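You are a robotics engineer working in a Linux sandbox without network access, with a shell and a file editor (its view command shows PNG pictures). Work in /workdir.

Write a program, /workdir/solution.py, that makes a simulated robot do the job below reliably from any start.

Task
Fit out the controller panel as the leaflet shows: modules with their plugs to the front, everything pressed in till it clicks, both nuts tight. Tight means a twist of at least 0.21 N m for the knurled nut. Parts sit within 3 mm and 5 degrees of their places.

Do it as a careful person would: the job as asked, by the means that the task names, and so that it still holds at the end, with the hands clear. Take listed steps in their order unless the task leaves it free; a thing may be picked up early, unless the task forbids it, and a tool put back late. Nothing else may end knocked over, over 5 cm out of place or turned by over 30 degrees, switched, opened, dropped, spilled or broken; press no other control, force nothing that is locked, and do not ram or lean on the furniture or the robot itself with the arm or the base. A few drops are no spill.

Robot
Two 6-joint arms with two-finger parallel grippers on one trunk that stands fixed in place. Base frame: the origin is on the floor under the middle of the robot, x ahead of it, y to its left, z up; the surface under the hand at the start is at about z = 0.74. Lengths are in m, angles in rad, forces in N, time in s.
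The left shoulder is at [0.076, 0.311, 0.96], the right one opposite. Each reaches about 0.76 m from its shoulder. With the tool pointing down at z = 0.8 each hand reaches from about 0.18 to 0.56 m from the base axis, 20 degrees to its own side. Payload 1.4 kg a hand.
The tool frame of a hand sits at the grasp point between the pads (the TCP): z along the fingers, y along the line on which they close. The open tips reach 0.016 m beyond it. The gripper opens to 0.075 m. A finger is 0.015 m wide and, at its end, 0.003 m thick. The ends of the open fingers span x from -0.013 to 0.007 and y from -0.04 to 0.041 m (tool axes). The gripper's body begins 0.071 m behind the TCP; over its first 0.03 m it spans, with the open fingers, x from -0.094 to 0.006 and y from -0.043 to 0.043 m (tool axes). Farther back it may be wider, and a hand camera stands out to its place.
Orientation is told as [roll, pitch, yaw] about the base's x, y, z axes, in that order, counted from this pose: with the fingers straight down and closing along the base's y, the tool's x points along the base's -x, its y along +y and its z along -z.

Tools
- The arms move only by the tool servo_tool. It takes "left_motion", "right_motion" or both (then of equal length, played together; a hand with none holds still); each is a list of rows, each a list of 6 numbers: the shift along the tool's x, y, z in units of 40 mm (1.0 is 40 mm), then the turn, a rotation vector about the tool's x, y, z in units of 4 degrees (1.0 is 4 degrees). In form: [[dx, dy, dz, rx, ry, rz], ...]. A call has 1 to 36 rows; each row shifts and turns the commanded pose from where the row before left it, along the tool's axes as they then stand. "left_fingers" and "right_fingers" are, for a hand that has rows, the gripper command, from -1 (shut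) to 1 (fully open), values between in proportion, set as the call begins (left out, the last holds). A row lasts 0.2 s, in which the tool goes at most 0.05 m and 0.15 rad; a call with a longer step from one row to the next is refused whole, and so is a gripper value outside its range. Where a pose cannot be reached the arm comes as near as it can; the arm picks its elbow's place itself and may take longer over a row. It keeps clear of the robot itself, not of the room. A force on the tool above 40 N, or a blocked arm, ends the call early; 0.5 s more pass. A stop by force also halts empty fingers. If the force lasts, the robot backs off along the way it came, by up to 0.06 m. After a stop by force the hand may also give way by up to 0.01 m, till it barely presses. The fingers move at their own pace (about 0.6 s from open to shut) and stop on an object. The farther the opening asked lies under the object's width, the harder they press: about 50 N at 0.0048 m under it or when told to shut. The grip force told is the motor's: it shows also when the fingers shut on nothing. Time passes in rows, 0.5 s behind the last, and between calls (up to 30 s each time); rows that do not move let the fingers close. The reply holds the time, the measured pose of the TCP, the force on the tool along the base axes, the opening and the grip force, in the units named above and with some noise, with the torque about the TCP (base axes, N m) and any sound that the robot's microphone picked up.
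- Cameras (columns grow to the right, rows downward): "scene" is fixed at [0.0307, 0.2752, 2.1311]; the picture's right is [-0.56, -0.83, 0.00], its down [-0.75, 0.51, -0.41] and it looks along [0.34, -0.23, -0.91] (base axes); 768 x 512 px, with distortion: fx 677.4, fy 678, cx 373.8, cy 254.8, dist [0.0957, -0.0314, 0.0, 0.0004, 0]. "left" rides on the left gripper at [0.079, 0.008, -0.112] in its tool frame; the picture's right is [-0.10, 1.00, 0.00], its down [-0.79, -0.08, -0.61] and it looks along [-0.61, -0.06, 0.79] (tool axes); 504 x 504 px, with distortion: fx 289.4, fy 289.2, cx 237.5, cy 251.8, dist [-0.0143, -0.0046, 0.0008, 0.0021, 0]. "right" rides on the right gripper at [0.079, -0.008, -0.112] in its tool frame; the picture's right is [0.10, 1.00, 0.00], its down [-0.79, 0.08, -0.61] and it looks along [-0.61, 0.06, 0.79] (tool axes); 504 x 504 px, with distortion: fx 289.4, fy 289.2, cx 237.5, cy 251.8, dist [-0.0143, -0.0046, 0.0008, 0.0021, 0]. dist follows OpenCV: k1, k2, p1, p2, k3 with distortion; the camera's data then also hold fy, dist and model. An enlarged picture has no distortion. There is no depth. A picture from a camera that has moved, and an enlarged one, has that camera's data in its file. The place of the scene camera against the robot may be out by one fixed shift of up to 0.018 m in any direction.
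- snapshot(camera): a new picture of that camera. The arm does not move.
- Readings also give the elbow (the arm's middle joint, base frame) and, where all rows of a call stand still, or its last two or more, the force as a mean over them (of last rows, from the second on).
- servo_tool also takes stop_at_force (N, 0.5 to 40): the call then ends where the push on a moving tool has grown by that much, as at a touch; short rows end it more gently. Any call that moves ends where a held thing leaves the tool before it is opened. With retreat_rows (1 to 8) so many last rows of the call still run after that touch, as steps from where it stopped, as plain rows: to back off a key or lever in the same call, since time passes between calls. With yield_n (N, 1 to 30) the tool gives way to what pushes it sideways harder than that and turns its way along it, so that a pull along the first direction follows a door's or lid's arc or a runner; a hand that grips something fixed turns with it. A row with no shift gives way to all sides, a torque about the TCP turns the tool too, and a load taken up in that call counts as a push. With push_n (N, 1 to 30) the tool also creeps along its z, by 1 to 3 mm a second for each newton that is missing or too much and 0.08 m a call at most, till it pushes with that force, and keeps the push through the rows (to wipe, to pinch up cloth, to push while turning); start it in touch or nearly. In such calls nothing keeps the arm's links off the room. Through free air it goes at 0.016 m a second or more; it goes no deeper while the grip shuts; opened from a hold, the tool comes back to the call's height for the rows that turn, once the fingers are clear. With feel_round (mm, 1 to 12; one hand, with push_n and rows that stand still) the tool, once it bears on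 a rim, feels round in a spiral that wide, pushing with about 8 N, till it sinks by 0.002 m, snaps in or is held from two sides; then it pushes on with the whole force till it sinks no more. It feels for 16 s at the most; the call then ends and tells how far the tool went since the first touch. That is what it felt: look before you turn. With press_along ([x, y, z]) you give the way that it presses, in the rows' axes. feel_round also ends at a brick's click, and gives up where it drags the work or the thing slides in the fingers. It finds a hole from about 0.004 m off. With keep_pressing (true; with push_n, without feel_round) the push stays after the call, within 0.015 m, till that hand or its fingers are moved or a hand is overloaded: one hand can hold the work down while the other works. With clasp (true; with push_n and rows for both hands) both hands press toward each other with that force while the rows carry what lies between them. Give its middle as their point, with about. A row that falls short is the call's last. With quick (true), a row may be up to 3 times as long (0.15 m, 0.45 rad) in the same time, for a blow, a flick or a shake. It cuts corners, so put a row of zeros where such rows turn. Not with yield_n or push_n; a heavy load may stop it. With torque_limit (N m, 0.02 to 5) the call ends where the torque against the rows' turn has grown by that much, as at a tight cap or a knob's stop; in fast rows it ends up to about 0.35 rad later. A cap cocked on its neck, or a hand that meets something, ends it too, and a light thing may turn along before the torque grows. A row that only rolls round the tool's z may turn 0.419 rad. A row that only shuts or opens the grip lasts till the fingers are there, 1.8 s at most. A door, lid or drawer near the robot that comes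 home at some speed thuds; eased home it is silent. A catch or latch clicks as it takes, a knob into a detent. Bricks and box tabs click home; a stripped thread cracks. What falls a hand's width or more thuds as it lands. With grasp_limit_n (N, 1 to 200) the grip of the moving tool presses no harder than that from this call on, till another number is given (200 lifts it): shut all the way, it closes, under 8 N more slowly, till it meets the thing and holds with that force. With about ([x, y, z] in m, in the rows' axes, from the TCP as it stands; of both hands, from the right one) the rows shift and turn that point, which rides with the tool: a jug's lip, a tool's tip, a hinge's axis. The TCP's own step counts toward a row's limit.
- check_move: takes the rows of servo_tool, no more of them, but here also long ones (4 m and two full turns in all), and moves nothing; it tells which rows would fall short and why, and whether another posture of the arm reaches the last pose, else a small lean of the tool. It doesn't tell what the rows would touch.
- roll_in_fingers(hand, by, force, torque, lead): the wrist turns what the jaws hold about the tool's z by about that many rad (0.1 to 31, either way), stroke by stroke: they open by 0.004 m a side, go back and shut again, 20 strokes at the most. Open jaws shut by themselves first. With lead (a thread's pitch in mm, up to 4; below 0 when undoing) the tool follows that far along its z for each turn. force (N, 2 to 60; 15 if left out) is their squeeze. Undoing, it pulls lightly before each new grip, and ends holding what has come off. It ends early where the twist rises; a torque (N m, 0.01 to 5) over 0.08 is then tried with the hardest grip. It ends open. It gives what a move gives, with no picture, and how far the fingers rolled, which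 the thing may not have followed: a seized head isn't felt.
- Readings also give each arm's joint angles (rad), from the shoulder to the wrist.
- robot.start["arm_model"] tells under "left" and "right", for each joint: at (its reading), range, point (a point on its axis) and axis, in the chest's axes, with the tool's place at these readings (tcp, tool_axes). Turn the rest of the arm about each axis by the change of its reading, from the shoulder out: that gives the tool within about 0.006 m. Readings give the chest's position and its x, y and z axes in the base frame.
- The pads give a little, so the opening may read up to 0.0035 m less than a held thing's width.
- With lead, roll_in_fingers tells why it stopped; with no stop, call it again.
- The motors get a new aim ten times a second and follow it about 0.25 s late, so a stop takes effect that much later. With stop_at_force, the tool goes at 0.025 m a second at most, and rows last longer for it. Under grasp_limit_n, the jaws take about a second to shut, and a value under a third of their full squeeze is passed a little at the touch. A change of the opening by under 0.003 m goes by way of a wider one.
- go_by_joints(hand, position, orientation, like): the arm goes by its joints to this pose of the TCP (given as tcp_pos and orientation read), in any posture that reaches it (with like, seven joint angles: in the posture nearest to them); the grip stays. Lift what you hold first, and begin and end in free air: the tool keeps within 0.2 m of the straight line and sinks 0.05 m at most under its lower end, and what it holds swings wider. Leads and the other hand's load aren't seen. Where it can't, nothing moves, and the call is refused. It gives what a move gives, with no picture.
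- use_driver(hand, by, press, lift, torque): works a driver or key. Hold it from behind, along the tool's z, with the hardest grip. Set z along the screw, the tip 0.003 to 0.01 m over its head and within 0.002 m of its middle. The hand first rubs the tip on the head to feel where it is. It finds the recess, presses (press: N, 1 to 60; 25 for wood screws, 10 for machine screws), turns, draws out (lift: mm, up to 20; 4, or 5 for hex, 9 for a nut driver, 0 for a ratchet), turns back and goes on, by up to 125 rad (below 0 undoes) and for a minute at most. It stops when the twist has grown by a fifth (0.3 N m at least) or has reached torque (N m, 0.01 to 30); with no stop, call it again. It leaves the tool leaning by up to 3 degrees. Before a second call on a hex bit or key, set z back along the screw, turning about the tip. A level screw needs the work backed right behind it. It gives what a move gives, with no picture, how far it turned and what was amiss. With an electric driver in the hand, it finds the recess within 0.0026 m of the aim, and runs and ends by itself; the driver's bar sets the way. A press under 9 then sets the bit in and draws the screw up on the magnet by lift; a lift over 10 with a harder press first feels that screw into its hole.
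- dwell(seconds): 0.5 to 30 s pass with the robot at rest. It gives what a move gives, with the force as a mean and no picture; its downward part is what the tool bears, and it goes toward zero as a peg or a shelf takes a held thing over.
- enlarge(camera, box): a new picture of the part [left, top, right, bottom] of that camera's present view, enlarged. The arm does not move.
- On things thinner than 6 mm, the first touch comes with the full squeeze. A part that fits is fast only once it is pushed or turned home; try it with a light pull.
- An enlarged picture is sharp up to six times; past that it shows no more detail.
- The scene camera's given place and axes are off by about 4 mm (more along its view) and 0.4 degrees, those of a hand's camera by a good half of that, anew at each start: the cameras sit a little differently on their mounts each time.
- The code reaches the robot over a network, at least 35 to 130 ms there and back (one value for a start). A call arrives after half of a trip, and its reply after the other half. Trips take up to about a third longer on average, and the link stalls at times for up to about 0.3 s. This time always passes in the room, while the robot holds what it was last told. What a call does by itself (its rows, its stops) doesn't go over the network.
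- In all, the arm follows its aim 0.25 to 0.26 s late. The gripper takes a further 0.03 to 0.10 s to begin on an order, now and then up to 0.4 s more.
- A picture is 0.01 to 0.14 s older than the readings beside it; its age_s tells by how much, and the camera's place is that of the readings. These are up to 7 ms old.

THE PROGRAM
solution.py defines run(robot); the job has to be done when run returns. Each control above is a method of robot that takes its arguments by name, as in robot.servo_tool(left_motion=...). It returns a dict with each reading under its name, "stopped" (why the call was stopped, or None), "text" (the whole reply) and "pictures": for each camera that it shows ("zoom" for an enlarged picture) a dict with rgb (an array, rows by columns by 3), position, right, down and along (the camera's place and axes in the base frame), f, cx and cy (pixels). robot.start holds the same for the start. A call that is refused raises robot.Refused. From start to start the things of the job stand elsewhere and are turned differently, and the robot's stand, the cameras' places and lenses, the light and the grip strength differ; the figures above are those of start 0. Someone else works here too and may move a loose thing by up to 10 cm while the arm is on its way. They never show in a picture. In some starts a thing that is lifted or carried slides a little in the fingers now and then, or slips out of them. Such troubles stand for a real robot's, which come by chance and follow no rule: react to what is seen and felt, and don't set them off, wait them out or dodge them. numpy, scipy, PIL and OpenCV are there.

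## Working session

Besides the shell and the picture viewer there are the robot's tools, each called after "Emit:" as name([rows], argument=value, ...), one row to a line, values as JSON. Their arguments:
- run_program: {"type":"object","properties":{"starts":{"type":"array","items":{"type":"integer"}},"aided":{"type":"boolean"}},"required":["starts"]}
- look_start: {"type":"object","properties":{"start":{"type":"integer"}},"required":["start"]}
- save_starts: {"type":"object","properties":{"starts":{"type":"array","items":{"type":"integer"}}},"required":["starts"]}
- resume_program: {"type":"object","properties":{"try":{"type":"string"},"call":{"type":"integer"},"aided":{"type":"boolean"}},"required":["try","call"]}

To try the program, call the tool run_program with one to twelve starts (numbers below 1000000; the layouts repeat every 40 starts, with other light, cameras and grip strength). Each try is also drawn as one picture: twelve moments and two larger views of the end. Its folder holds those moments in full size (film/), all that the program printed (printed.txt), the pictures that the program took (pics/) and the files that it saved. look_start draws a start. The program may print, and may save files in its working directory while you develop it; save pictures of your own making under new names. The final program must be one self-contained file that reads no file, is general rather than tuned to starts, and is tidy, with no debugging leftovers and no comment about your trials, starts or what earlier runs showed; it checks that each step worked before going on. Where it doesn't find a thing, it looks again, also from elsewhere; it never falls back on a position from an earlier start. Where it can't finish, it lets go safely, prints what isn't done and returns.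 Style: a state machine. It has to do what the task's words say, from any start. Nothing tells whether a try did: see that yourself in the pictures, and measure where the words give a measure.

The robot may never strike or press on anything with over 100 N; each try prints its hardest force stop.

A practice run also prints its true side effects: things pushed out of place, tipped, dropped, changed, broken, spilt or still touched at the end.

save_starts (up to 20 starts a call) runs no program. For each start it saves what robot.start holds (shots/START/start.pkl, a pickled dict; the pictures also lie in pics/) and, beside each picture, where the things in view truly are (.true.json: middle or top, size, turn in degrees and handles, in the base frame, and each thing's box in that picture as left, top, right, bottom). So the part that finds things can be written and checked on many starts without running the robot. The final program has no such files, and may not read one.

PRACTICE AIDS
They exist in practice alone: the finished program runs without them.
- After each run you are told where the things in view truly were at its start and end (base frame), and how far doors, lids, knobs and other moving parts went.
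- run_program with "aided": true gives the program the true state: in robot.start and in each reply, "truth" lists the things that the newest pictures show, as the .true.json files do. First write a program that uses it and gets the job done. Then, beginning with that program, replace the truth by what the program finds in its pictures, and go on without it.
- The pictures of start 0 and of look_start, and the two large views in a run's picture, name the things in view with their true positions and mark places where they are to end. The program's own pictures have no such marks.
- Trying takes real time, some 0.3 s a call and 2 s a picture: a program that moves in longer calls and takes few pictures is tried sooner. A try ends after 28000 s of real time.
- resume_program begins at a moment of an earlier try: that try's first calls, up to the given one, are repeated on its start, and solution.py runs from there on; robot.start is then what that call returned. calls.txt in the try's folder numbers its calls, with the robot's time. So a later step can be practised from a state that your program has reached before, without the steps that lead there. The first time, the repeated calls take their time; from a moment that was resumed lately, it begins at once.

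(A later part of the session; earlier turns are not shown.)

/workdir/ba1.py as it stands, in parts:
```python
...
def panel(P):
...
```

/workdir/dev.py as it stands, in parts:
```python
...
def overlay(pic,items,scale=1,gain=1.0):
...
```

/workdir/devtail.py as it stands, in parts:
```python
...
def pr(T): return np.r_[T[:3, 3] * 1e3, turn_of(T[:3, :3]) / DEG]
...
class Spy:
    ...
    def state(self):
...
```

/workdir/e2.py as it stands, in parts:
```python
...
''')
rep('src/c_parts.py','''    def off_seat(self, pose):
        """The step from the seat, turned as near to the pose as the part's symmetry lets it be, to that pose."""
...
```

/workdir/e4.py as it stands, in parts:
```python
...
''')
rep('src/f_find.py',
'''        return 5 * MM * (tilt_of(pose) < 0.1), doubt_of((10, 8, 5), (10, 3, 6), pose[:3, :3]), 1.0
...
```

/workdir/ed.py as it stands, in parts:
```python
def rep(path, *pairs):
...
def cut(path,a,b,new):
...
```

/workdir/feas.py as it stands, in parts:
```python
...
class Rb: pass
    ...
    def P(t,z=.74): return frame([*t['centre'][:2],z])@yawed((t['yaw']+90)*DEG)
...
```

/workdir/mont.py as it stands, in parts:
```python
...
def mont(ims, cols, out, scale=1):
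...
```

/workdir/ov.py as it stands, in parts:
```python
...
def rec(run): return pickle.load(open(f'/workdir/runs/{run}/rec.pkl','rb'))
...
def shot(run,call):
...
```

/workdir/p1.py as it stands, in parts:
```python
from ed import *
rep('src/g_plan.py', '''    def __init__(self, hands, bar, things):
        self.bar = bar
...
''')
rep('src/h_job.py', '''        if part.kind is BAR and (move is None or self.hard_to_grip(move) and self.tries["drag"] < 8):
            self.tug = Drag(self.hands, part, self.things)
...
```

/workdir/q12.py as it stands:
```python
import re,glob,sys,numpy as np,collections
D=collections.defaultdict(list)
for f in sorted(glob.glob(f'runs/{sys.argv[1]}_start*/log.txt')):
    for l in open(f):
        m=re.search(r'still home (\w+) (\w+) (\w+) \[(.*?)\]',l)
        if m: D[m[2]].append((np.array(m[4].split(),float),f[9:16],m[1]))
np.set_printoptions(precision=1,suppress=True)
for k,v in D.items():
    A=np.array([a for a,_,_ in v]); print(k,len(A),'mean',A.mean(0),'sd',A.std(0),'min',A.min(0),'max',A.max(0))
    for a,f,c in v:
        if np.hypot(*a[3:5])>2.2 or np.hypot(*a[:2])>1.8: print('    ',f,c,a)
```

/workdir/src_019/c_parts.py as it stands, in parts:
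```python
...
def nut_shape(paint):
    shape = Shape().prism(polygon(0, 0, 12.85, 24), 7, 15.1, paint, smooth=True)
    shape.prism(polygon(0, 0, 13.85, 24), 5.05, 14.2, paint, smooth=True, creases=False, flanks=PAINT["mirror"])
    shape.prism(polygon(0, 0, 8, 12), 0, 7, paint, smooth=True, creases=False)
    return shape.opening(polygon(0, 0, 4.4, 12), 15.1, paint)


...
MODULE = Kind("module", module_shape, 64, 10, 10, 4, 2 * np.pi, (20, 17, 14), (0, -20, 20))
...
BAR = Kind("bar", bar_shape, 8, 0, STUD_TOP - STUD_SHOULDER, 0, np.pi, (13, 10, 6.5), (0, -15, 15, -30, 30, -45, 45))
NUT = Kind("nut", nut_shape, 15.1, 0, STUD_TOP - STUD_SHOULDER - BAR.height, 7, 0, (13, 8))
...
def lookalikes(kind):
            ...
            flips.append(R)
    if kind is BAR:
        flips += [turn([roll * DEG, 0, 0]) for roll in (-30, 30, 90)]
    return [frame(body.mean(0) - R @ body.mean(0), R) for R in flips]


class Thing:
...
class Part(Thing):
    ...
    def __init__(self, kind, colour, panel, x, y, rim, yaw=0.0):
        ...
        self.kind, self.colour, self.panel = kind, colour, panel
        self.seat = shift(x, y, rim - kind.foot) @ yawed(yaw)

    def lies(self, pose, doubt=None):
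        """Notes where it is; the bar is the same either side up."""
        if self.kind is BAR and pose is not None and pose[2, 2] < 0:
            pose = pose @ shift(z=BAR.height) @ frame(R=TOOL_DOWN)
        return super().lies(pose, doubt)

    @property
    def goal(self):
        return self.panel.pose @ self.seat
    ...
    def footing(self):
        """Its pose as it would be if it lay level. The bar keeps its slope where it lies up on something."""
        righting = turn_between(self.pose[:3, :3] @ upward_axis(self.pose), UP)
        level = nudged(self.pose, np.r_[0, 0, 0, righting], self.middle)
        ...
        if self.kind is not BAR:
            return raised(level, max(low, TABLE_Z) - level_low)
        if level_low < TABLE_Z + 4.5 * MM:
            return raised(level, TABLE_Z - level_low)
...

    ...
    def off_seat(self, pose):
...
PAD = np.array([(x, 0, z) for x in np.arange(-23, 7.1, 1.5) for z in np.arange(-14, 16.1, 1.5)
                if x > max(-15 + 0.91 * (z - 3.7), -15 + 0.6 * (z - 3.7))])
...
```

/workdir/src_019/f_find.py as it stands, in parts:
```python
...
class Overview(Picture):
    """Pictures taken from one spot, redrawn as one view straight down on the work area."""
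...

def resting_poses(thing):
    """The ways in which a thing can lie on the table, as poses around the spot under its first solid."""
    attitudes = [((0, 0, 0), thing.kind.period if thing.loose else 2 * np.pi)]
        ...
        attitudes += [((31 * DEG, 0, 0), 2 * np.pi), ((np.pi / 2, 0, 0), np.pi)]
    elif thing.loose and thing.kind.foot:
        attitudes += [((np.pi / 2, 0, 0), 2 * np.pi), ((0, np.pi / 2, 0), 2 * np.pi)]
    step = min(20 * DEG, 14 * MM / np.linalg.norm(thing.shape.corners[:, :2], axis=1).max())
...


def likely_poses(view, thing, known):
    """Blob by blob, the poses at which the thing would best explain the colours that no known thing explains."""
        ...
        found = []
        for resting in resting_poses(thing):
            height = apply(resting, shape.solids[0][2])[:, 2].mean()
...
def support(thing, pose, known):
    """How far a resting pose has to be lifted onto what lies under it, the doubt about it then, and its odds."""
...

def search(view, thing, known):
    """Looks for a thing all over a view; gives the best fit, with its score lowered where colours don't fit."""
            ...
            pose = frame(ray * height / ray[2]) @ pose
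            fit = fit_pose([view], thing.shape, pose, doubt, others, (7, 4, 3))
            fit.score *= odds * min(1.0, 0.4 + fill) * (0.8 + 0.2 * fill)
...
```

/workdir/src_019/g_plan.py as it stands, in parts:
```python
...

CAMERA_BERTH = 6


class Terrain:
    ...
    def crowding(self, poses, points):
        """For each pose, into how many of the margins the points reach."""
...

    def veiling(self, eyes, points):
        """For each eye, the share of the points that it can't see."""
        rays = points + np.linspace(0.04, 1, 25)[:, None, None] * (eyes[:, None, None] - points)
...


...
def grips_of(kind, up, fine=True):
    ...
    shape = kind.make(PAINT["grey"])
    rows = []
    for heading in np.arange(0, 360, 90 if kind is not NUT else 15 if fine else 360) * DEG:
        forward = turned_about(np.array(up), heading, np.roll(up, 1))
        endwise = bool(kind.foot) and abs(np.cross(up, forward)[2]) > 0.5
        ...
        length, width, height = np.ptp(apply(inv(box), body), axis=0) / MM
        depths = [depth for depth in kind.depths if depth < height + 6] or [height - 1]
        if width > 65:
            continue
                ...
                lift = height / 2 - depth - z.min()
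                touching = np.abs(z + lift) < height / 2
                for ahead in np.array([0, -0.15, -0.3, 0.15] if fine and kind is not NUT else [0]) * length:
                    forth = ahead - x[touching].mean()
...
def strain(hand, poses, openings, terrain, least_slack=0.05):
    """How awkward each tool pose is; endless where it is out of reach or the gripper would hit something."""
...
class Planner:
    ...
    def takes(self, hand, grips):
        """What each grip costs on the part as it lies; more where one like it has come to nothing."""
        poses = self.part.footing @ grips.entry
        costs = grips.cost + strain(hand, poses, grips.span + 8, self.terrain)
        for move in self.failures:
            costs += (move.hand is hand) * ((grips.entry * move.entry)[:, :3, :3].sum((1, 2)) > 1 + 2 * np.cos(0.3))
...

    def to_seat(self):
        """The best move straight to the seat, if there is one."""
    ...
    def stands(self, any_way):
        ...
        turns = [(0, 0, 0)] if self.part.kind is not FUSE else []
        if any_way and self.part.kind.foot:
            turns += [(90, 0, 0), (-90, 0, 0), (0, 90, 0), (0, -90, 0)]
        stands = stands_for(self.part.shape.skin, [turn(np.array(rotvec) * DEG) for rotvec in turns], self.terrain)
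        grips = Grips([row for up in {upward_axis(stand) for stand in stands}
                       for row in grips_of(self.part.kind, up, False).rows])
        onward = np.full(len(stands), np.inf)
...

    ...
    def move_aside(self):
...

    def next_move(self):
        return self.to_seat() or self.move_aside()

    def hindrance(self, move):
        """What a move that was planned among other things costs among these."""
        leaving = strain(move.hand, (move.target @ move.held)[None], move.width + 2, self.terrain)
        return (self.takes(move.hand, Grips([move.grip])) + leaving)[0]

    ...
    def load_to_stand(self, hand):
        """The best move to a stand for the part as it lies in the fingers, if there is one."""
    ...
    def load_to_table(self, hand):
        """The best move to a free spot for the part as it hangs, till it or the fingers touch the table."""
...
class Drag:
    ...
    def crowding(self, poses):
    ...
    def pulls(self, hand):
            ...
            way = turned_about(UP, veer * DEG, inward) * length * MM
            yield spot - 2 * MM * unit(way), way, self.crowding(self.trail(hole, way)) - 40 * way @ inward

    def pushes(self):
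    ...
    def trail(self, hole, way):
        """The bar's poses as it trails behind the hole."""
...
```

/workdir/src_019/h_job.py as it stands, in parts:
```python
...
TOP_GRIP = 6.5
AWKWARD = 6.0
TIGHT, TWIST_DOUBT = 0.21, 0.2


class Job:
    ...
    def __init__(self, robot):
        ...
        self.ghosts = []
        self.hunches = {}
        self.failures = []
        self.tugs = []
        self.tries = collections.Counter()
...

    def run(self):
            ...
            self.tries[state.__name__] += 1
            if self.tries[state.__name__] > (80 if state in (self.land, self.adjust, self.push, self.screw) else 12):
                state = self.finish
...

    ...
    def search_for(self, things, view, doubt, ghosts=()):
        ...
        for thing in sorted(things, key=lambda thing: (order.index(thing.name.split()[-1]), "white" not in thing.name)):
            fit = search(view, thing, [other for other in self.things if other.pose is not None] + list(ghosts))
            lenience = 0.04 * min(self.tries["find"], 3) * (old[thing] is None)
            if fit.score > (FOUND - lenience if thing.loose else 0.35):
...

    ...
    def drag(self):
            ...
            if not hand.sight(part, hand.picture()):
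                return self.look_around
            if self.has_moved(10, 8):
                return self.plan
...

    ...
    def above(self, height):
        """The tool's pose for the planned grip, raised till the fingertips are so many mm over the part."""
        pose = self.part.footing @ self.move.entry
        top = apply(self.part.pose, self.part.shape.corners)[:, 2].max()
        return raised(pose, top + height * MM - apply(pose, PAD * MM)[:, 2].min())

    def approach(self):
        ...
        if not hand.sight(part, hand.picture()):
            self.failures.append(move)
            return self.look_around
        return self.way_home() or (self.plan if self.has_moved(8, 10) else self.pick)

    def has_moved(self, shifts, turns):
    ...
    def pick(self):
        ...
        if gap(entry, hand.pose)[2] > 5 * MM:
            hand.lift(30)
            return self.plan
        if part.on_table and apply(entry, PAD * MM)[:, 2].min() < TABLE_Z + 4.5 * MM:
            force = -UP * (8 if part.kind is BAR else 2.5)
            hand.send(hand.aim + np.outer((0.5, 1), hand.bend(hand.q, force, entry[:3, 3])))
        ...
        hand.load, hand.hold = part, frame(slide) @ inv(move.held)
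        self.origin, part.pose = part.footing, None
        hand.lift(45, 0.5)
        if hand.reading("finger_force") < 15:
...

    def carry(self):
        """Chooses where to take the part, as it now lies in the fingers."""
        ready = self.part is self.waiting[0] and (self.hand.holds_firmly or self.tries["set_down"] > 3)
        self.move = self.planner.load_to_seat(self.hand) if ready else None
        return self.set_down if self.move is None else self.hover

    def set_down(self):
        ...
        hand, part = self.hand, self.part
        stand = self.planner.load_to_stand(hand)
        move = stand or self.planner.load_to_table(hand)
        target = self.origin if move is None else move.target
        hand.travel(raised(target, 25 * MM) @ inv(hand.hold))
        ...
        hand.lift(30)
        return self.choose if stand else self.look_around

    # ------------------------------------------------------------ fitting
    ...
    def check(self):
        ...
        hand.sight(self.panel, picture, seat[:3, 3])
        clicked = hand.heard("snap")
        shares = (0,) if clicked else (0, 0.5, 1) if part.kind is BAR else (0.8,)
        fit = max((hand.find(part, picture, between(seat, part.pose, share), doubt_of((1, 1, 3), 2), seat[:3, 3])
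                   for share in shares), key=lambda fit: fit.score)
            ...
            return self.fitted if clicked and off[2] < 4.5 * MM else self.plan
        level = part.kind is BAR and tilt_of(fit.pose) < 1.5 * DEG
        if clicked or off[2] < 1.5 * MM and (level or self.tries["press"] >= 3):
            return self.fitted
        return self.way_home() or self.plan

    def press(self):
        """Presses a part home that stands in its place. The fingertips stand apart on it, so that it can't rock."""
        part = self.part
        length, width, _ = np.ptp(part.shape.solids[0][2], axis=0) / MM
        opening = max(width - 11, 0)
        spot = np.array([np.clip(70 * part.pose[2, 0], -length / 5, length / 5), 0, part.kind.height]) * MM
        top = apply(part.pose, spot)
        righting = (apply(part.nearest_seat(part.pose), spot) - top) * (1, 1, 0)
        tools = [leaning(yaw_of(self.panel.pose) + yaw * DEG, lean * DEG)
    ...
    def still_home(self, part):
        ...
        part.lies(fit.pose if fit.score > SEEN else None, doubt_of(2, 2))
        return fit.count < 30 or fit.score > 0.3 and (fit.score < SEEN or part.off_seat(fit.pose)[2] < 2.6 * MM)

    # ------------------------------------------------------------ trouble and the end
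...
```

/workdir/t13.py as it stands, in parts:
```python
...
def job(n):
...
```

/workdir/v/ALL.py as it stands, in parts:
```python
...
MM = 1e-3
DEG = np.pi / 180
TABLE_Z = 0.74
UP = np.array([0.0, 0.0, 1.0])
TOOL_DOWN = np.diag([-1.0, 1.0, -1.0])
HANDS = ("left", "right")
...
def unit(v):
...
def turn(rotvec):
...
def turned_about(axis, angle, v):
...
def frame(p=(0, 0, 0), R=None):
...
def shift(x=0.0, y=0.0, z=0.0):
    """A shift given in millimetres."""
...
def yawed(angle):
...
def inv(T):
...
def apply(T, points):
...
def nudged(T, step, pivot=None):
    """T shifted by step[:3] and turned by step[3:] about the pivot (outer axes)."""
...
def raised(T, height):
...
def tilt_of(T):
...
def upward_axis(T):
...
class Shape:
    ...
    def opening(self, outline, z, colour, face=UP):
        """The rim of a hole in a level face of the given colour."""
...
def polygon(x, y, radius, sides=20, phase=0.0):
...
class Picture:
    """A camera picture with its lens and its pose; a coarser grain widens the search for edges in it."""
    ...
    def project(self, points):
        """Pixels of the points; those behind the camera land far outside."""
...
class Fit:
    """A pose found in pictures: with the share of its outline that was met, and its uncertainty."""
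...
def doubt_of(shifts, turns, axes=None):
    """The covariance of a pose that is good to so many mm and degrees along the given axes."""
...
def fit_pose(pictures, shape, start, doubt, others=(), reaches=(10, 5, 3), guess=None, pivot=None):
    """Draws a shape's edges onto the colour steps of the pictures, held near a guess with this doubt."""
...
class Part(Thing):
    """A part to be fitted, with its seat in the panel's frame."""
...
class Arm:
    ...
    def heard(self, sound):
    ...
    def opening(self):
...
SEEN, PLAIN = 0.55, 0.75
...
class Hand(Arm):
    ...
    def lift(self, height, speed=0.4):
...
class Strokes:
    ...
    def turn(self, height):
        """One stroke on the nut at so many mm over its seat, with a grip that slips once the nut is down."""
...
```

```bash
cd /workdir; cat > /tmp/e.py <<'EOF'
from ed import *
rep('src/c_parts.py',
"""    return shape.opening(polygon(0, 0, 4.4, 12), 15.1, paint)
""","""    bore = polygon(0, 0, 4.4, 12)
    return shape.opening(bore, 15.1, paint).opening(bore[::-1], 0, paint, -UP)
""",
"""        flips += [turn([roll * DEG, 0, 0]) for roll in (-30, 30, 90)]
""","""        flips += [turn([roll * DEG, 0, 0]) for roll in (-30, 30, 90)]
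    if kind is NUT:
        flips += [turn([np.pi, 0, 0])]
""",
"""        self.seat = shift(x, y, rim - kind.foot) @ yawed(yaw)

    def lies(self, pose, doubt=None):
        \"\"\"Notes where it is; the bar is the same either side up.\"\"\"
        if self.kind is BAR and pose is not None and pose[2, 2] < 0:
            pose = pose @ shift(z=BAR.height) @ frame(R=TOOL_DOWN)
""","""        self.seat = shift(x, y, rim - kind.foot) @ yawed(yaw)
        self.clicked = False

    def lies(self, pose, doubt=None):
        \"\"\"Notes where it is. The bar is the same either side up; a nut on its rim is given its x axis upward.\"\"\"
        if self.kind is BAR and pose is not None and pose[2, 2] < 0:
            pose = pose @ shift(z=BAR.height) @ frame(R=TOOL_DOWN)
        if self.kind is NUT and pose is not None and abs(pose[2, 2]) < 0.7:
            pose = pose @ yawed(np.arctan2(pose[2, 1], pose[2, 0]))
""",
"""        \"\"\"Its pose as it would be if it lay level. The bar keeps its slope where it lies up on something.\"\"\"
""","""        \"\"\"Its pose as it would be if it lay level, unless it leans on something. The bar keeps only its slope.\"\"\"
""",
"""            return raised(level, max(low, TABLE_Z) - level_low)
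""","""            leans = np.linalg.norm(righting) > 8 * DEG
            return raised(self.pose, max(TABLE_Z - low, 0)) if leans else raised(level, max(low, TABLE_Z) - level_low)
""")
rep('src/f_find.py',
"""    elif thing.loose and thing.kind.foot:
""","""    elif thing.loose and thing.kind is NUT:
        attitudes += [((0, -np.pi / 2, 0), 2 * np.pi), ((np.pi, 0, 0), 0)] * upset
    elif thing.loose:
""",
'''def resting_poses(thing):
''','''def resting_poses(thing, upset):
''',
'def likely_poses(view, thing, known):','def likely_poses(view, thing, known, upset):',
'in resting_poses(thing):','in resting_poses(thing, upset):')
cut('src/f_find.py','def search(view, thing, known):',None,'''def tipped_poses(view, thing, pose):
    """A pose tipped in all directions, as of a part that leans on something and shows in the same spot."""
    middle = apply(pose, thing.shape.solids[0][2].mean(0))
    ray = view.eye - middle
    for heading, angle in itertools.product(range(0, 360, 45), (17, 36)):
        tipped = nudged(pose, np.r_[0, 0, 0, turned_about(UP, heading * DEG, np.array([angle * DEG, 0, 0]))], middle)
        yield frame(ray / ray[2] * (TABLE_Z + 2 * MM - apply(tipped, thing.shape.corners)[:, 2].min())) @ tipped


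def search(view, thing, known, upset=False):
    """Looks for a thing all over a view; gives the best fit, with its score lowered where colours don't fit.
    One that may have been upset is also tried in rarer poses."""
    def attempt(pose, doubt, odds):
        fit = fit_pose([view], thing.shape, pose, doubt, others, (7, 4, 3), pivot=apply(pose, middle))
        fit.score *= odds
        return fit, odds

    others = [(other.shape, other.pose, -0.5 * MM) for other in known]
    middle = thing.shape.solids[0][2].mean(0)
    fits = [(Fit(None), 0)]
    for poses in likely_poses(view, thing, known, upset):
        for fill, pose in poses:
            height, doubt, odds = support(thing, pose, known)
            ray = view.eye - pose[:3, 3]
            odds *= min(1.0, 0.4 + fill) * (0.8 + 0.2 * fill)
            fits.append(attempt(frame(ray * height / ray[2]) @ pose, doubt, odds))
        fits.sort(key=lambda entry: -entry[0].score)
        if fits[0][0].score > 0.85:
            break
    if upset and thing.kind is not BAR and fits[0][0].score < 0.75:
        fits += [attempt(pose, doubt_of((8, 8, 5), 12), 0.85 * odds) for fit, odds in fits[:4] if fit.score > 0.25
                 for pose in tipped_poses(view, thing, fit.pose)]
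    return max((fit for fit, _ in fits), key=lambda fit: fit.score)
''')
rep('src/g_plan.py',
"""    rows = []
    for heading in np.arange(0, 360, 90 if kind is not NUT else 15 if fine else 360) * DEG:
""","""    on_rim = kind is NUT and not up[2]
    headings = (90, 270) if on_rim else range(0, 360, 90 if kind is not NUT else 15 if fine else 360)
    rows = []
    for heading in np.array(headings) * DEG:
""",
"""        depths = [depth for depth in kind.depths if depth < height + 6] or [height - 1]
""","""        depths = (22, 19) if on_rim else [depth for depth in kind.depths if depth < height + 6] or [height - 1]
""",
"""np.abs(z + lift) < height / 2
""","""np.abs(z + lift) < (3 if on_rim else height / 2)
""",
"""        \"\"\"What each grip costs on the part as it lies; more where one like it has come to nothing.\"\"\"
        poses = self.part.footing @ grips.entry
        costs = grips.cost + strain(hand, poses, grips.span + 8, self.terrain)
""","""        \"\"\"What each grip costs on the part as it lies; more where it would turn the part against something,
        or where one like it has come to nothing.\"\"\"
        poses = self.part.footing @ grips.entry
        costs = grips.cost + strain(hand, poses, grips.span + 8, self.terrain)
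        askew = np.isfinite(costs) & (grips.entry != grips.held).any((1, 2))
        turned = raised(poses[askew] @ np.linalg.inv(grips.held[askew]), 2 * MM)
        costs[askew] += 4 * self.terrain.hit_by(turned, self.part.shape.skin)
""",
"""    def veiling(self, eyes, points):
""","""    def hit_by(self, poses, points):
        return self.crowding(poses, points) == len(self.MARGINS)

    def veiling(self, eyes, points):
""",
"""        if any_way and self.part.kind.foot:
            turns += [(90, 0, 0), (-90, 0, 0), (0, 90, 0), (0, -90, 0)]
""","""        if any_way and self.part.kind.foot:
            turns += [(90, 0, 0), (-90, 0, 0), (0, 90, 0), (0, -90, 0)]
        if any_way and self.part.kind is NUT:
            turns += [(0, pitch, 0) for pitch in (20, -20, -80, -90, -100)]
""",
"""    def next_move(self):
        return self.to_seat() or self.move_aside()
""","""    def next_move(self):
        \"\"\"The move straight to the seat or, where there is none or it has failed too often, one to a stand.\"\"\"
        move = self.to_seat() if self.part.kind is not MODULE or tilt_of(self.part.pose) < 45 * DEG else None
        if move is None or move.cost > AWKWARD and len(self.failures) > 2:
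            return min(filter(None, (move, self.move_aside())), key=lambda move: move.cost, default=None)
        return move
""",
"""CAMERA_BERTH = 6
""","""CAMERA_BERTH = 6
AWKWARD = 6.0
""",
"""            yield spot - 2 * MM * unit(way), way, self.crowding(self.trail(hole, way)) - 40 * way @ inward
""","""            trail = self.trail(hole, way)
            free = np.cumprod(~self.obstacles.hit_by(trail, self.bar.shape.skin)).mean()
            yield spot - 2 * MM * unit(way), way, self.crowding(trail) - 40 * free * way @ inward
""")
rep('src/h_job.py',
"AWKWARD = 6.0\n","",
"""(80 if state in (self.land, self.adjust, self.push, self.screw) else 12):""",
"""PATIENCE.get(state.__name__, 24):""",
"""TIGHT, TWIST_DOUBT = 0.21, 0.2
""","""TIGHT, TWIST_DOUBT = 0.21, 0.2
PATIENCE = {"survey": 4, "find": 10, "land": 120, "adjust": 120, "push": 80, "screw": 80}
""",
"""            fit = search(view, thing, [other for other in self.things if other.pose is not None] + list(ghosts))
""","""            known = [other for other in self.things if other.pose is not None] + list(ghosts)
            fit = search(view, thing, known, thing.name in self.handled)
""",
"""        self.hunches = {}
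""","""        self.hunches = {}
        self.handled = set()
""",
"""        pose = self.part.footing @ self.move.entry
        top = apply(self.part.pose, self.part.shape.corners)[:, 2].max()
        return raised(pose, top + height * MM - apply(pose, PAD * MM)[:, 2].min())
""","""        part = self.part
        pose = part.footing @ self.move.entry
        up = UP if part.kind is BAR else part.footing[:3, :3] @ upward_axis(part.footing)
        top = (apply(part.pose, part.shape.corners) @ up).max()
        return frame(up * (top + height * MM - (apply(pose, PAD * MM) @ up).min())) @ pose
""",
"""        self.failures.append(move)
        hand.sounds.clear()
""","""        self.failures.append(move)
        self.handled.add(part.name)
        hand.sounds.clear()
""",
"""            hand.lift(30)
            return self.plan
        if part.on_table""","""            hand.lift(30)
            self.failures += [move, move]
            return self.find if len(self.failures) > 5 else self.plan
        if part.on_table""",
"""        self.origin, part.pose = part.footing, None
""","""        self.origin, part.pose, part.clicked = part.footing, None, False
""",
"""        ready = self.part is self.waiting[0] and (self.hand.holds_firmly or self.tries["set_down"] > 3)
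""","""        front_seen = self.part.kind is not MODULE or tilt_of(self.origin) < 45 * DEG
        ready = self.part is self.waiting[0] and front_seen and (self.hand.holds_firmly or self.tries["set_down"] > 3)
""",
"""        stand = self.planner.load_to_stand(hand)
        move = stand or self.planner.load_to_table(hand)
""","""        move = self.planner.load_to_stand(hand) or self.planner.load_to_table(hand)
""",
"        return self.choose if stand else self.look_around\n","        return self.look_around\n",
"""        clicked = hand.heard("snap")
        shares""","""        clicked = hand.heard("snap")
        part.clicked |= clicked
        shares""",
"""        level = part.kind is BAR and tilt_of(fit.pose) < 1.5 * DEG
        if clicked or off[2] < 1.5 * MM and (level or self.tries["press"] >= 3):
            return self.fitted
""","""        level = tilt_of(fit.pose) < (1.5 if part.kind is BAR else 3) * DEG or self.tries["press"] >= 3
        if clicked or off[2] < 1.5 * MM and level and (part.clicked or part.kind is BAR):
            return self.fitted
""",
"""        return fit.count < 30 or fit.score > 0.3 and (fit.score < SEEN or part.off_seat(fit.pose)[2] < 2.6 * MM)
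""","""        sits_well = part.off_seat(fit.pose)[2] < 2.6 * MM and tilt_of(fit.pose) < 4 * DEG
        return fit.count < 30 or fit.score > 0.3 and (fit.score < SEEN or sits_well)
""")
EOF
python /tmp/e.py 2>&1 || PYTHONPATH=/workdir python /tmp/e.py; cat t13.py; cat dev.py; sed -n 1,25p ov.py; python q12.py 018 2>&1 | tail -8
```

```text
"""plans through the Job's own plan state"""
from pw import *
from feas import world
NUTS={0:[(552,-339),(718,-380)],1:[(562,-355),(673,-372)],2:[(633,-369),(424,-288)],3:[(609,-373),(555,-348)],5:[(622,-300),(575,-354)],6:[(552,-305),(593,-379)],7:[(624,-277),(570,-364)],8:[(440,-226),(621,-311)],9:[(607,-341),(444,-256)],10:[(545,-336),(534,-385)],11:[(612,-310),(768,-272)],12:[(579,-358),(566,-299)],13:[(543,-369),(595,-294)],14:[(725,-289),(547,-366)],17:[(577,-318),(550,-396)],18:[(567,-343),(676,-377)],4:[(640,-340),(580,-370)]}
def job(n):
    r,panel,parts,things=world(n); j=Job(r); j.panel.lies(panel.pose,panel.doubt)
    for a,b in zip(j.parts+j.fixtures,parts+things[-3:]): a.lies(b.pose,b.doubt)
    for p,xy in zip(j.parts[18:],NUTS.get(n,NUTS[3])): p.pose=frame([xy[0]*1e-3,xy[1]*1e-3,.74])
    return j
if __name__=='__main__':
  for n in eval(sys.argv[1]):
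    j=job(n); out=[]; t=time.time()
    for i,p in enumerate(j.parts):
        if p.pose is not None and i in eval(sys.argv[2]):
            o=f'{i}:'; worst=0
            for k in range(6):
                s=j.plan().__name__
                if s=='drag':
                    g=j.tug; o+=f' DRAG {g.hand.side[0]} lean{np.degrees(np.arccos(-g.tool[2,2])):.0f} roll{np.degrees(np.arcsin(g.tool[2,1])):.0f} pull{(g.pull[:2]*1e3).round()}'; p.pose=g.trail(g.hole,g.pull)[-1]; j.tries['drag']+=1; worst=9; continue
                m=j.move; o+=(' ' if j.part is p else f' [{j.part.name}] ')+desc(m,j.part); worst=max(worst,9 if m is None else m.cost)
                if m is None or 'dz' in desc(m,j.part): break
                j.part.pose=m.target; j.tries['set_down']+=1
            if worst>float(sys.argv[3]): out.append(o)
        j.part=p; j.fitted()
    print(n,' | '.join(out),f'{time.time()-t:.0f}s',flush=True)
import json, pickle, glob, os, time, sys
_src=''.join(open(f).read() for f in sorted(glob.glob('/workdir/src/[a-y]_*.py')))
exec(compile(_src,'ALL','exec'))
open('/workdir/v/ALL.py','w').write(_src)
from mont import mont
np.set_printoptions(precision=2,suppress=True,linewidth=200)
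def load(path):
    c=json.load(open(path+'.json')); c['rgb']=cv2.imread(path+'.png')[:,:,::-1]; return c
def overlay(pic,items,scale=1,gain=1.0):
    im=np.clip(255*(pic.rgb[:,:,::-1]/255)**gain,0,255).astype(np.uint8).copy()
    if scale!=1: im=cv2.resize(im,None,fx=scale,fy=scale,interpolation=cv2.INTER_CUBIC)
    for it in items:
        shape,pose=it[:2]; others=it[2] if len(it)>2 else ()
        o=Outline(pic,shape,pose,others)
        if not len(o): continue
        o.measure(3,1.0); m,w=o.match(pose,1.8)
        for p,ww in zip(o.pixels,w):
            cv2.circle(im,tuple((((p+.5)*scale-.5)*16).round().astype(int).tolist()),14,(0,255,255) if ww>.3 else (255,0,255),-1,cv2.LINE_AA,4)
    return im
def pr(T): return np.r_[T[:3,3]*1e3,turn_of(T[:3,:3])/DEG]
def mmdeg(v): return np.r_[v[:3]*1e3,v[3:]/DEG]
def firmness(*a): return np.linalg.inv(doubt_of(*a))
"""ov.py RUN look1 look2 ... : overlays of logged fits; 'c12' shows the picture of call 12"""
from dev import *
def rec(run): return pickle.load(open(f'/workdir/runs/{run}/rec.pkl','rb'))
_M={}
def shot(run,call):
    if run not in _M:
        calls=[i+1 for i,(n,k,r) in enumerate(rec(run)['rec']) if r.get('pictures')]
        files=sorted((f for f in glob.glob(f'/workdir/runs/{run}/pics/*.png') if '/000_' not in f),key=lambda f:int(os.path.basename(f).split('_')[0]))
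        _M[run]=dict(zip(calls[::-1],files[::-1]))
    return load(_M[run][min(c for c in _M[run] if c>=call)][:-4])
def mk(solids,edges=()):
    s=Shape();s.solids=list(solids);s.edges=list(edges);return s
def look(run,R,i):
    L=R['looks'][i]
    return [Picture(shot(run,c),T,g) for c,T,g in L['pics']],mk(*L['shape']),[(mk(s),T,k) for s,T,k in L['others']],L
if __name__=='__main__':
    ims=[];cols=4;scale=.75
    for a in sys.argv[1:]:
        if '_' in a: run=a;R=rec(run)
        elif a[0]=='s': scale=float(a[1:])
        elif a[0]=='n': cols=int(a[1:])
        elif a[0]=='c':
            im=(255*(shot(run,int(a[1:]))['rgb'][:,:,::-1]/255)**.75).astype(np.uint8).copy();cv2.putText(im,a,(5,20),0,.7,(255,255,255),2);ims.append(im)
        else:
            pics,S,O,L=look(run,R,int(a))
     start14 teal [ 0.1 -0.2  1.  -0.5 -2.6 -0.3]
     start16 teal [ 0.1 -0.1  1.2  2.4 -1.3 -0.7]
     start16 orange [ 0.2 -0.3  0.8 -0.8 -2.8 -0.8]
     start5/ orange [ 0.4  0.3  0.3  2.3 -0.7 -0.3]
     start5/ teal [ 0.1 -0.1  0.3 -2.7  0.2 -0.1]
     start7/ teal [-0.2  0.   0.7  2.2 -0.6 -0.1]
     start8/ teal [ 0.2  0.1  1.  -3.3 -0.9 -0.7]
fuse 36 mean [ 0.1  0.1  0.3  0.1 -0.6 -0. ] sd [0.2 0.1 0.4 0.2 0.5 0.2] min [-0.2 -0.1 -0.3 -0.1 -1.3 -0.2] max [0.3 0.2 0.9 0.4 0.6 0.4]
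```

```bash
cd /workdir; cat > /tmp/e.py <<'EOF'
from ed import *
rep('src/f_find.py', "others, (7, 4, 3), pivot=apply(pose, middle))","others, (7, 4, 3))","    middle = thing.shape.solids[0][2].mean(0)\n    fits =","    fits =")
EOF
PYTHONPATH=/workdir python /tmp/e.py
cat > t15.py <<'EOF'
"""t15.py RUN,call,partindex ... : search for an upset part in the scene view or hand picture at that call"""
from ov import *
import t13
def scene(run,call):
    R=rec(run)['rec']
    first=max(i for i,(n,k,r) in enumerate(R[:call]) if n=='snapshot' and k['camera']=='scene')
    pics=[Picture(shot(run,first+1))]; i=first+1
    while i<len(R) and R[i][0]=='enlarge' and R[i][1]['camera']=='scene': pics.append(Picture(shot(run,i+1))); i+=1
    return Overview(pics)
ims=[]
for a in sys.argv[1:]:
    run,call,idx=a.split(','); call=int(call); R=rec(run)
    j=t13.job(int(run.split('start')[1])); P=[Part(globals()[p.kind.name.upper()],p.colour,j.panel,0,0,0) for p in j.parts]
    th=P[int(idx)]
    if R['rec'][call-1][1].get('camera') in HANDS:
        T=[T for L in R['looks'] for c,T,g in L['pics'] if c==call]
        pic=Picture(shot(run,call),T[0] if T else None); view=Overview([pic])
    else: view=scene(run,call)
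    f=search(view,j.panel,[])
    if f.score>.45:
        seen=fit_pose([view],j.panel.shape,f.pose,doubt_of((10,10,12),(.5,.5,1)),(),(7,4,3,3)).pose; view.pose=j.panel.pose@inv(seen)@view.pose
    known=[j.panel]+j.fixtures+[p for i,p in enumerate(j.parts) if i!=int(idx) and p.pose is not None and i>int(idx) and p.kind.name!='nut']
    for upset in (False,True):
        t=time.time(); f=search(view,th,known,upset)
        print(a,upset,round(f.score,2),f.count,None if f.pose is None else (pr(f.pose).round(),f.pose[2,:3].round(2)),f'{time.time()-t:.1f}s')
        if f.pose is not None:
            c=view.project(apply(f.pose,th.shape.corners)).mean(0).astype(int)
            im=overlay(view,[(th.shape,f.pose)],3,.75)[max(0,3*c[1]-170):3*c[1]+170,max(0,3*c[0]-170):3*c[0]+170]; ims.append(im)
mont(ims,4,'/workdir/v/a.png',1)
EOF
grep -n "== look_around\|== find" runs/019_start13/log.txt | tail -22 | head -8; python t15.py 019_start3,50,0 019_start3,54,0 019_start13,800,19
```

```text
50:[40 63s] == look_around tin bar
71:[56 90s] == find tin bar
86:[76 116s] == look_around tin bar
285:[241 481s] == find brass nut
301:[265 507s] == find brass nut
419:[497 876s] == look_around brass nut
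424:[499 880s] == find brass nut
454:[543 964s] == find brass nut
019_start3,50,0 False 0.59 60 (array([ 545.,  221.,  754.,   39., -103., -103.]), array([0., 1., 0.])) 0.9s
019_start3,50,0 True 0.78 83 (array([ 542.,  224.,  755.,   28.,  -69., -105.]), array([0.13, 0.88, 0.46])) 1.8s
019_start3,54,0 False 0.48 81 (array([ 548.,  217.,  754.,   36., -105., -105.]), array([0., 1., 0.])) 1.2s
019_start3,54,0 True 0.52 95 (array([537., 275., 767.,  86.,  -8., -50.]), array([-0.43,  0.9 ,  0.13])) 2.3s
019_start13,800,19 False 0.69 48 (array([548., 164., 743.,  -7.,  -0.,   0.]), array([ 0.01, -0.13,  0.99])) 0.2s
019_start13,800,19 True 0.78 29 (array([ 567., -216.,  768.,   56.,  -58.,   77.]), array([ 0.96, -0.02,  0.28])) 0.7s
```

View /workdir/v/a.png

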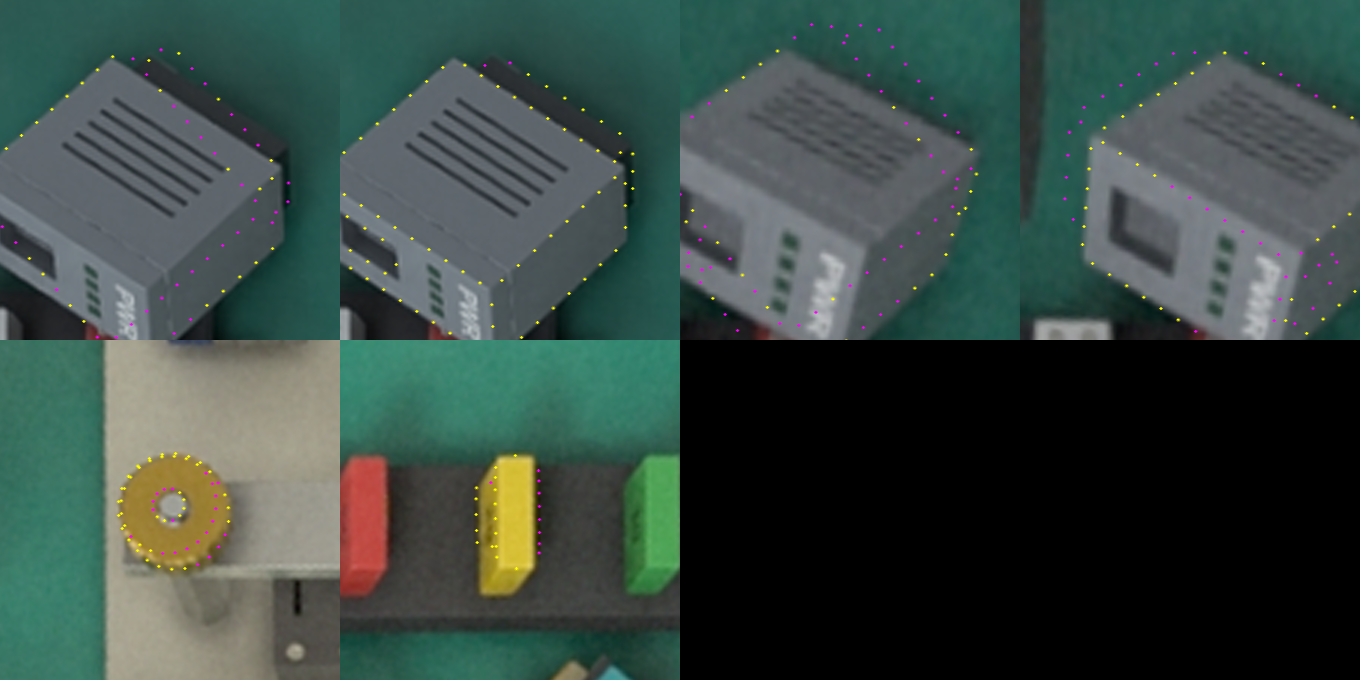

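```bash
cd /workdir; cat > /tmp/e.py <<'EOF'
from ed import *
rep('src/f_find.py', """    def attempt(pose, doubt, odds):
        fit = fit_pose([view], thing.shape, pose, doubt, others, (7, 4, 3))""","""    def attempt(pose, doubt, odds, reaches=(7, 4, 3)):
        fit = fit_pose([view], thing.shape, pose, doubt, others, reaches)""",
"""        fits += [attempt(pose, doubt_of((8, 8, 5), 12), 0.85 * odds) for fit, odds in fits[:4] if fit.score > 0.25
                 for pose in tipped_poses(view, thing, fit.pose)]""","""        fits += [attempt(pose, doubt_of((8, 8, 5), 12), 0.85 * odds, (14, 9, 5, 3))
                 for fit, odds in fits[:5] if fit.score > 0.25 for pose in tipped_poses(view, thing, fit.pose)]""")
rep('t15.py',"    for upset in","    if th.kind is NUT: known=[j.panel]+j.fixtures+j.parts[:17]+[p.lies(p.goal) for p in j.parts[17:19]]\n    for upset in")
EOF
PYTHONPATH=/workdir python /tmp/e.py; sed -n 419,426p runs/019_start13/log.txt | cut -c1-150;  python t15.py 019_start3,50,0 019_start3,54,0 019_start13,800,19 019_start13,499,19
```

```text
[497 876s] == look_around brass nut
[499 880s]    fit#135 panel 0.91/524 d [-1.4  0.8  0.5  0.1  0.  -0.2] prior [3.9 4.4 3.2 0.6 0.6 0.5] post [0.3 0.1 0.3 0.1 0.1 0.1] 0.0s
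[499 880s]    search brass nut 0.41
[499 880s]    fit#136 brass nut 0.28/47 d [-0.8 -1.   0.1  0.6 -0.3  0. ] prior [5. 5. 5. 5. 5. 5.] post [2.9 2.3 3.4 4.5 4.5 5. ] 0.1s
[499 880s]     brass nut None
[499 880s] == find brass nut
[510 885s]    search brass nut 0.34
[510 885s]     brass nut None
019_start3,50,0 False 0.59 60 (array([ 545.,  221.,  754.,   39., -103., -103.]), array([0., 1., 0.])) 0.7s
019_start3,50,0 True 0.78 83 (array([ 542.,  224.,  755.,   28.,  -69., -105.]), array([0.13, 0.88, 0.46])) 2.4s
019_start3,54,0 False 0.48 81 (array([ 548.,  217.,  754.,   36., -105., -105.]), array([0., 1., 0.])) 1.1s
019_start3,54,0 True 0.76 89 (array([ 541.,  225.,  754.,   27.,  -69., -104.]), array([0.15, 0.88, 0.45])) 2.5s
019_start13,800,19 False 0.44 60 (array([ 373., -243.,  740.,    0.,    0.,    6.]), array([-0.,  0.,  1.])) 0.1s
019_start13,800,19 True 0.74 25 (array([ 364., -239.,  754.,  107.,   -8.,  137.]), array([ 0.97, -0.01,  0.24])) 2.1s
019_start13,499,19 False 0.45 60 (array([442., -24., 740.,   0.,  -0.,   0.]), array([0., 0., 1.])) 0.1s
019_start13,499,19 True 0.69 36 (array([877., 183., 754.,  74., -66.,  74.]), array([ 1.,  0., -0.])) 1.9s
```

View /workdir/v/a.png

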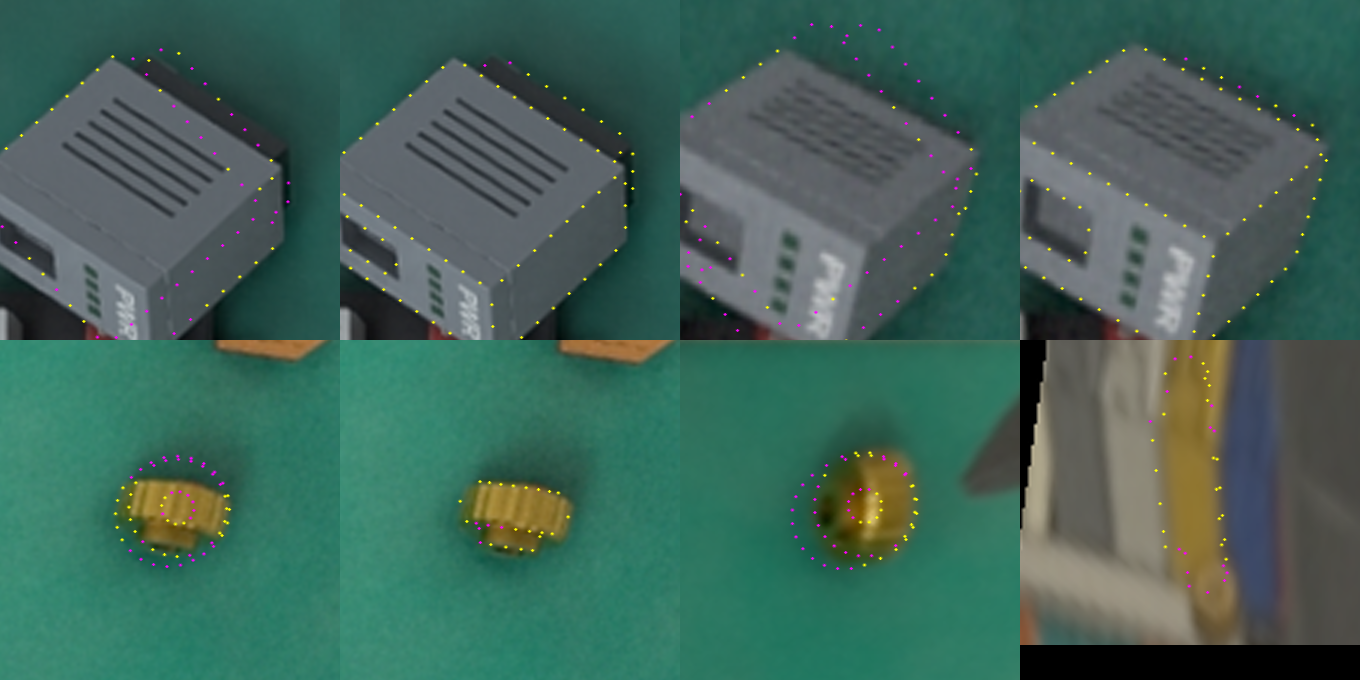

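```bash
cd /workdir; cat > /tmp/d.py <<'EOF'
import sys; sys.argv=['x','019_start13,499,19']
exec(open('/workdir/t15.py').read())
others=[(o.shape,o.pose,-.5*MM) for o in known]
ims=[]
for k,poses in enumerate(likely_poses(view,th,known,True)):
    for fill,pose in poses:
        h,d,odds=support(th,pose,known); f=fit_pose([view],th.shape,pose,d,others,(7,4,3))
        print(k,round(fill,2),pr(pose)[:3].round(),pose[:3,2].round(1),'->',round(f.score,2),f.count,pr(f.pose)[:3].round(),f.pose[:3,2].round(1))
        if abs(pose[0,3]-.44)<.04 and len(ims)<4:
            c=view.project(apply(f.pose,th.shape.corners)).mean(0).astype(int)
            ims.append(overlay(view,[(th.shape,f.pose)],5,.75)[5*c[1]-150:5*c[1]+150,5*c[0]-150:5*c[0]+150])
    if k>2: break
mont(ims,4,'/workdir/v/a.png',1); print(view.eye)
EOF
PYTHONPATH=/workdir python /tmp/d.py
```

```text
Traceback (most recent call last):
  File "/tmp/d.py", line 2, in <module>
    exec(open('/workdir/t15.py').read())
    ~~~~^^^^^^^^^^^^^^^^^^^^^^^^^^^^^^^^
  File "<string>", line 2, in <module>
  File "/workdir/ov.py", line 2, in <module>
    from dev import *
  File "/workdir/dev.py", line 3, in <module>
    exec(compile(_src,'ALL','exec'))
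    ~~~~^^^^^^^^^^^^^^^^^^^^^^^^^^^^
  File "ALL", line 7, in <module>
    def load(path):
    ^^^^^^^^^^
ModuleNotFoundError: No module named 'cv2'
```

View /workdir/v/a.png

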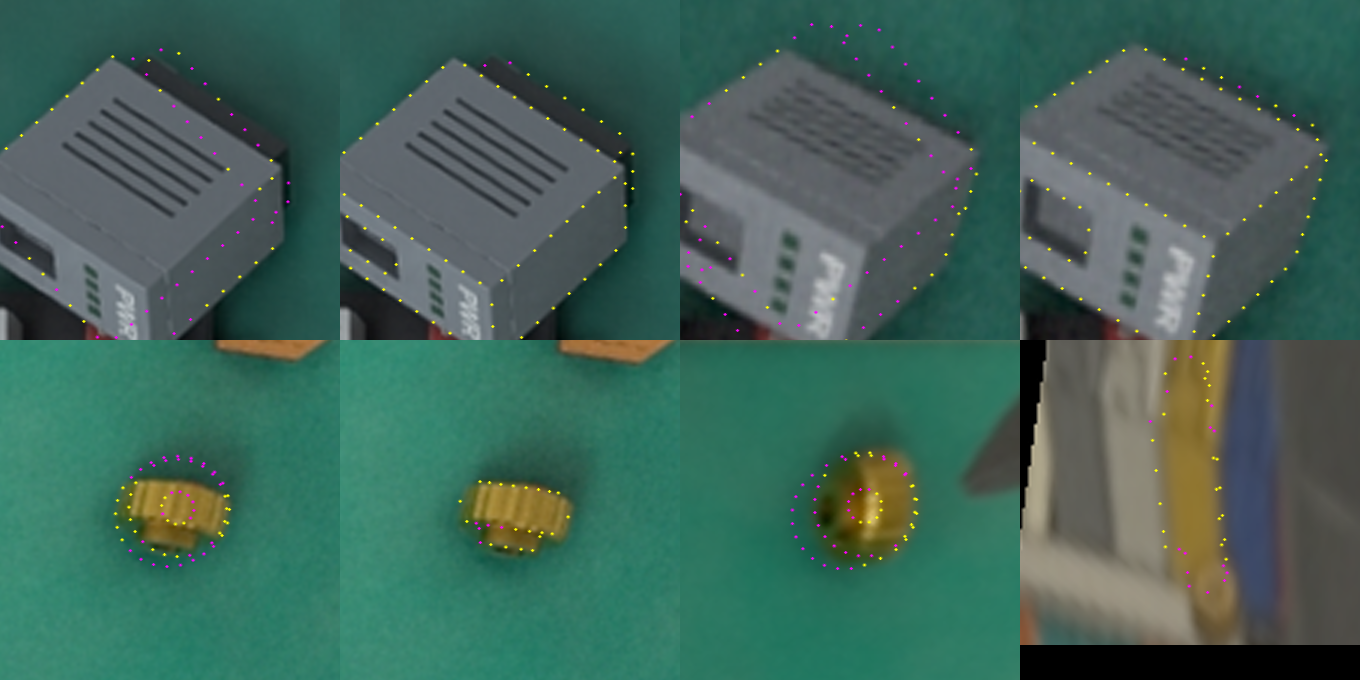

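```bash
cd /workdir; cp /tmp/d.py d1.py; python d1.py
```

```text
019_start13,499,19 False 0.45 60 (array([442., -24., 740.,   0.,  -0.,   0.]), array([0., 0., 1.])) 0.1s
019_start13,499,19 True 0.69 36 (array([877., 183., 754.,  74., -66.,  74.]), array([ 1.,  0., -0.])) 2.0s
0 0.61 [438. -32. 754.] [0.5 0.9 0. ] -> 0.45 38 [437. -33. 754.] [ 0.4  0.9 -0. ]
0 0.6 [449. -20. 754.] [-0.5 -0.9  0. ] -> 0.46 33 [447. -22. 754.] [-0.5 -0.9  0. ]
0 0.6 [436. -29. 754.] [0.8 0.6 0. ] -> 0.37 36 [438. -32. 754.] [0.8 0.6 0. ]
0 0.58 [452. -24. 754.] [-0.8 -0.6  0. ] -> 0.42 28 [451. -25. 754.] [-0.8 -0.6 -0. ]
1 0.68 [879. 182. 754.] [ 0.2 -1.   0. ] -> 0.73 36 [877. 183. 754.] [ 0.1 -1.  -0. ]
1 0.67 [879. 163. 754.] [0.2 1.  0. ] -> 0.52 45 [873. 165. 754.] [0.2 1.  0. ]
1 0.67 [883. 166. 754.] [-0.2  1.   0. ] -> 0.62 37 [885. 168. 754.] [-0.1  1.   0. ]
1 0.67 [883. 183. 754.] [-0.2 -1.   0. ] -> 0.59 28 [884. 184. 754.] [ 0. -1. -0.]
2 0.67 [881. 182. 754.] [ 0.2 -1.   0. ] -> 0.74 36 [877. 183. 754.] [ 0.1 -1.  -0. ]
2 0.66 [884. 166. 754.] [-0.2  1.   0. ] -> 0.61 37 [885. 168. 754.] [-0.1  1.   0. ]
2 0.66 [884. 183. 754.] [-0.2 -1.   0. ] -> 0.58 28 [885. 184. 754.] [ 0. -1. -0.]
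2 0.65 [881. 163. 754.] [0.2 1.  0. ] -> 0.51 45 [874. 165. 754.] [0.2 1.  0. ]
[0.36 0.12 1.03]
```

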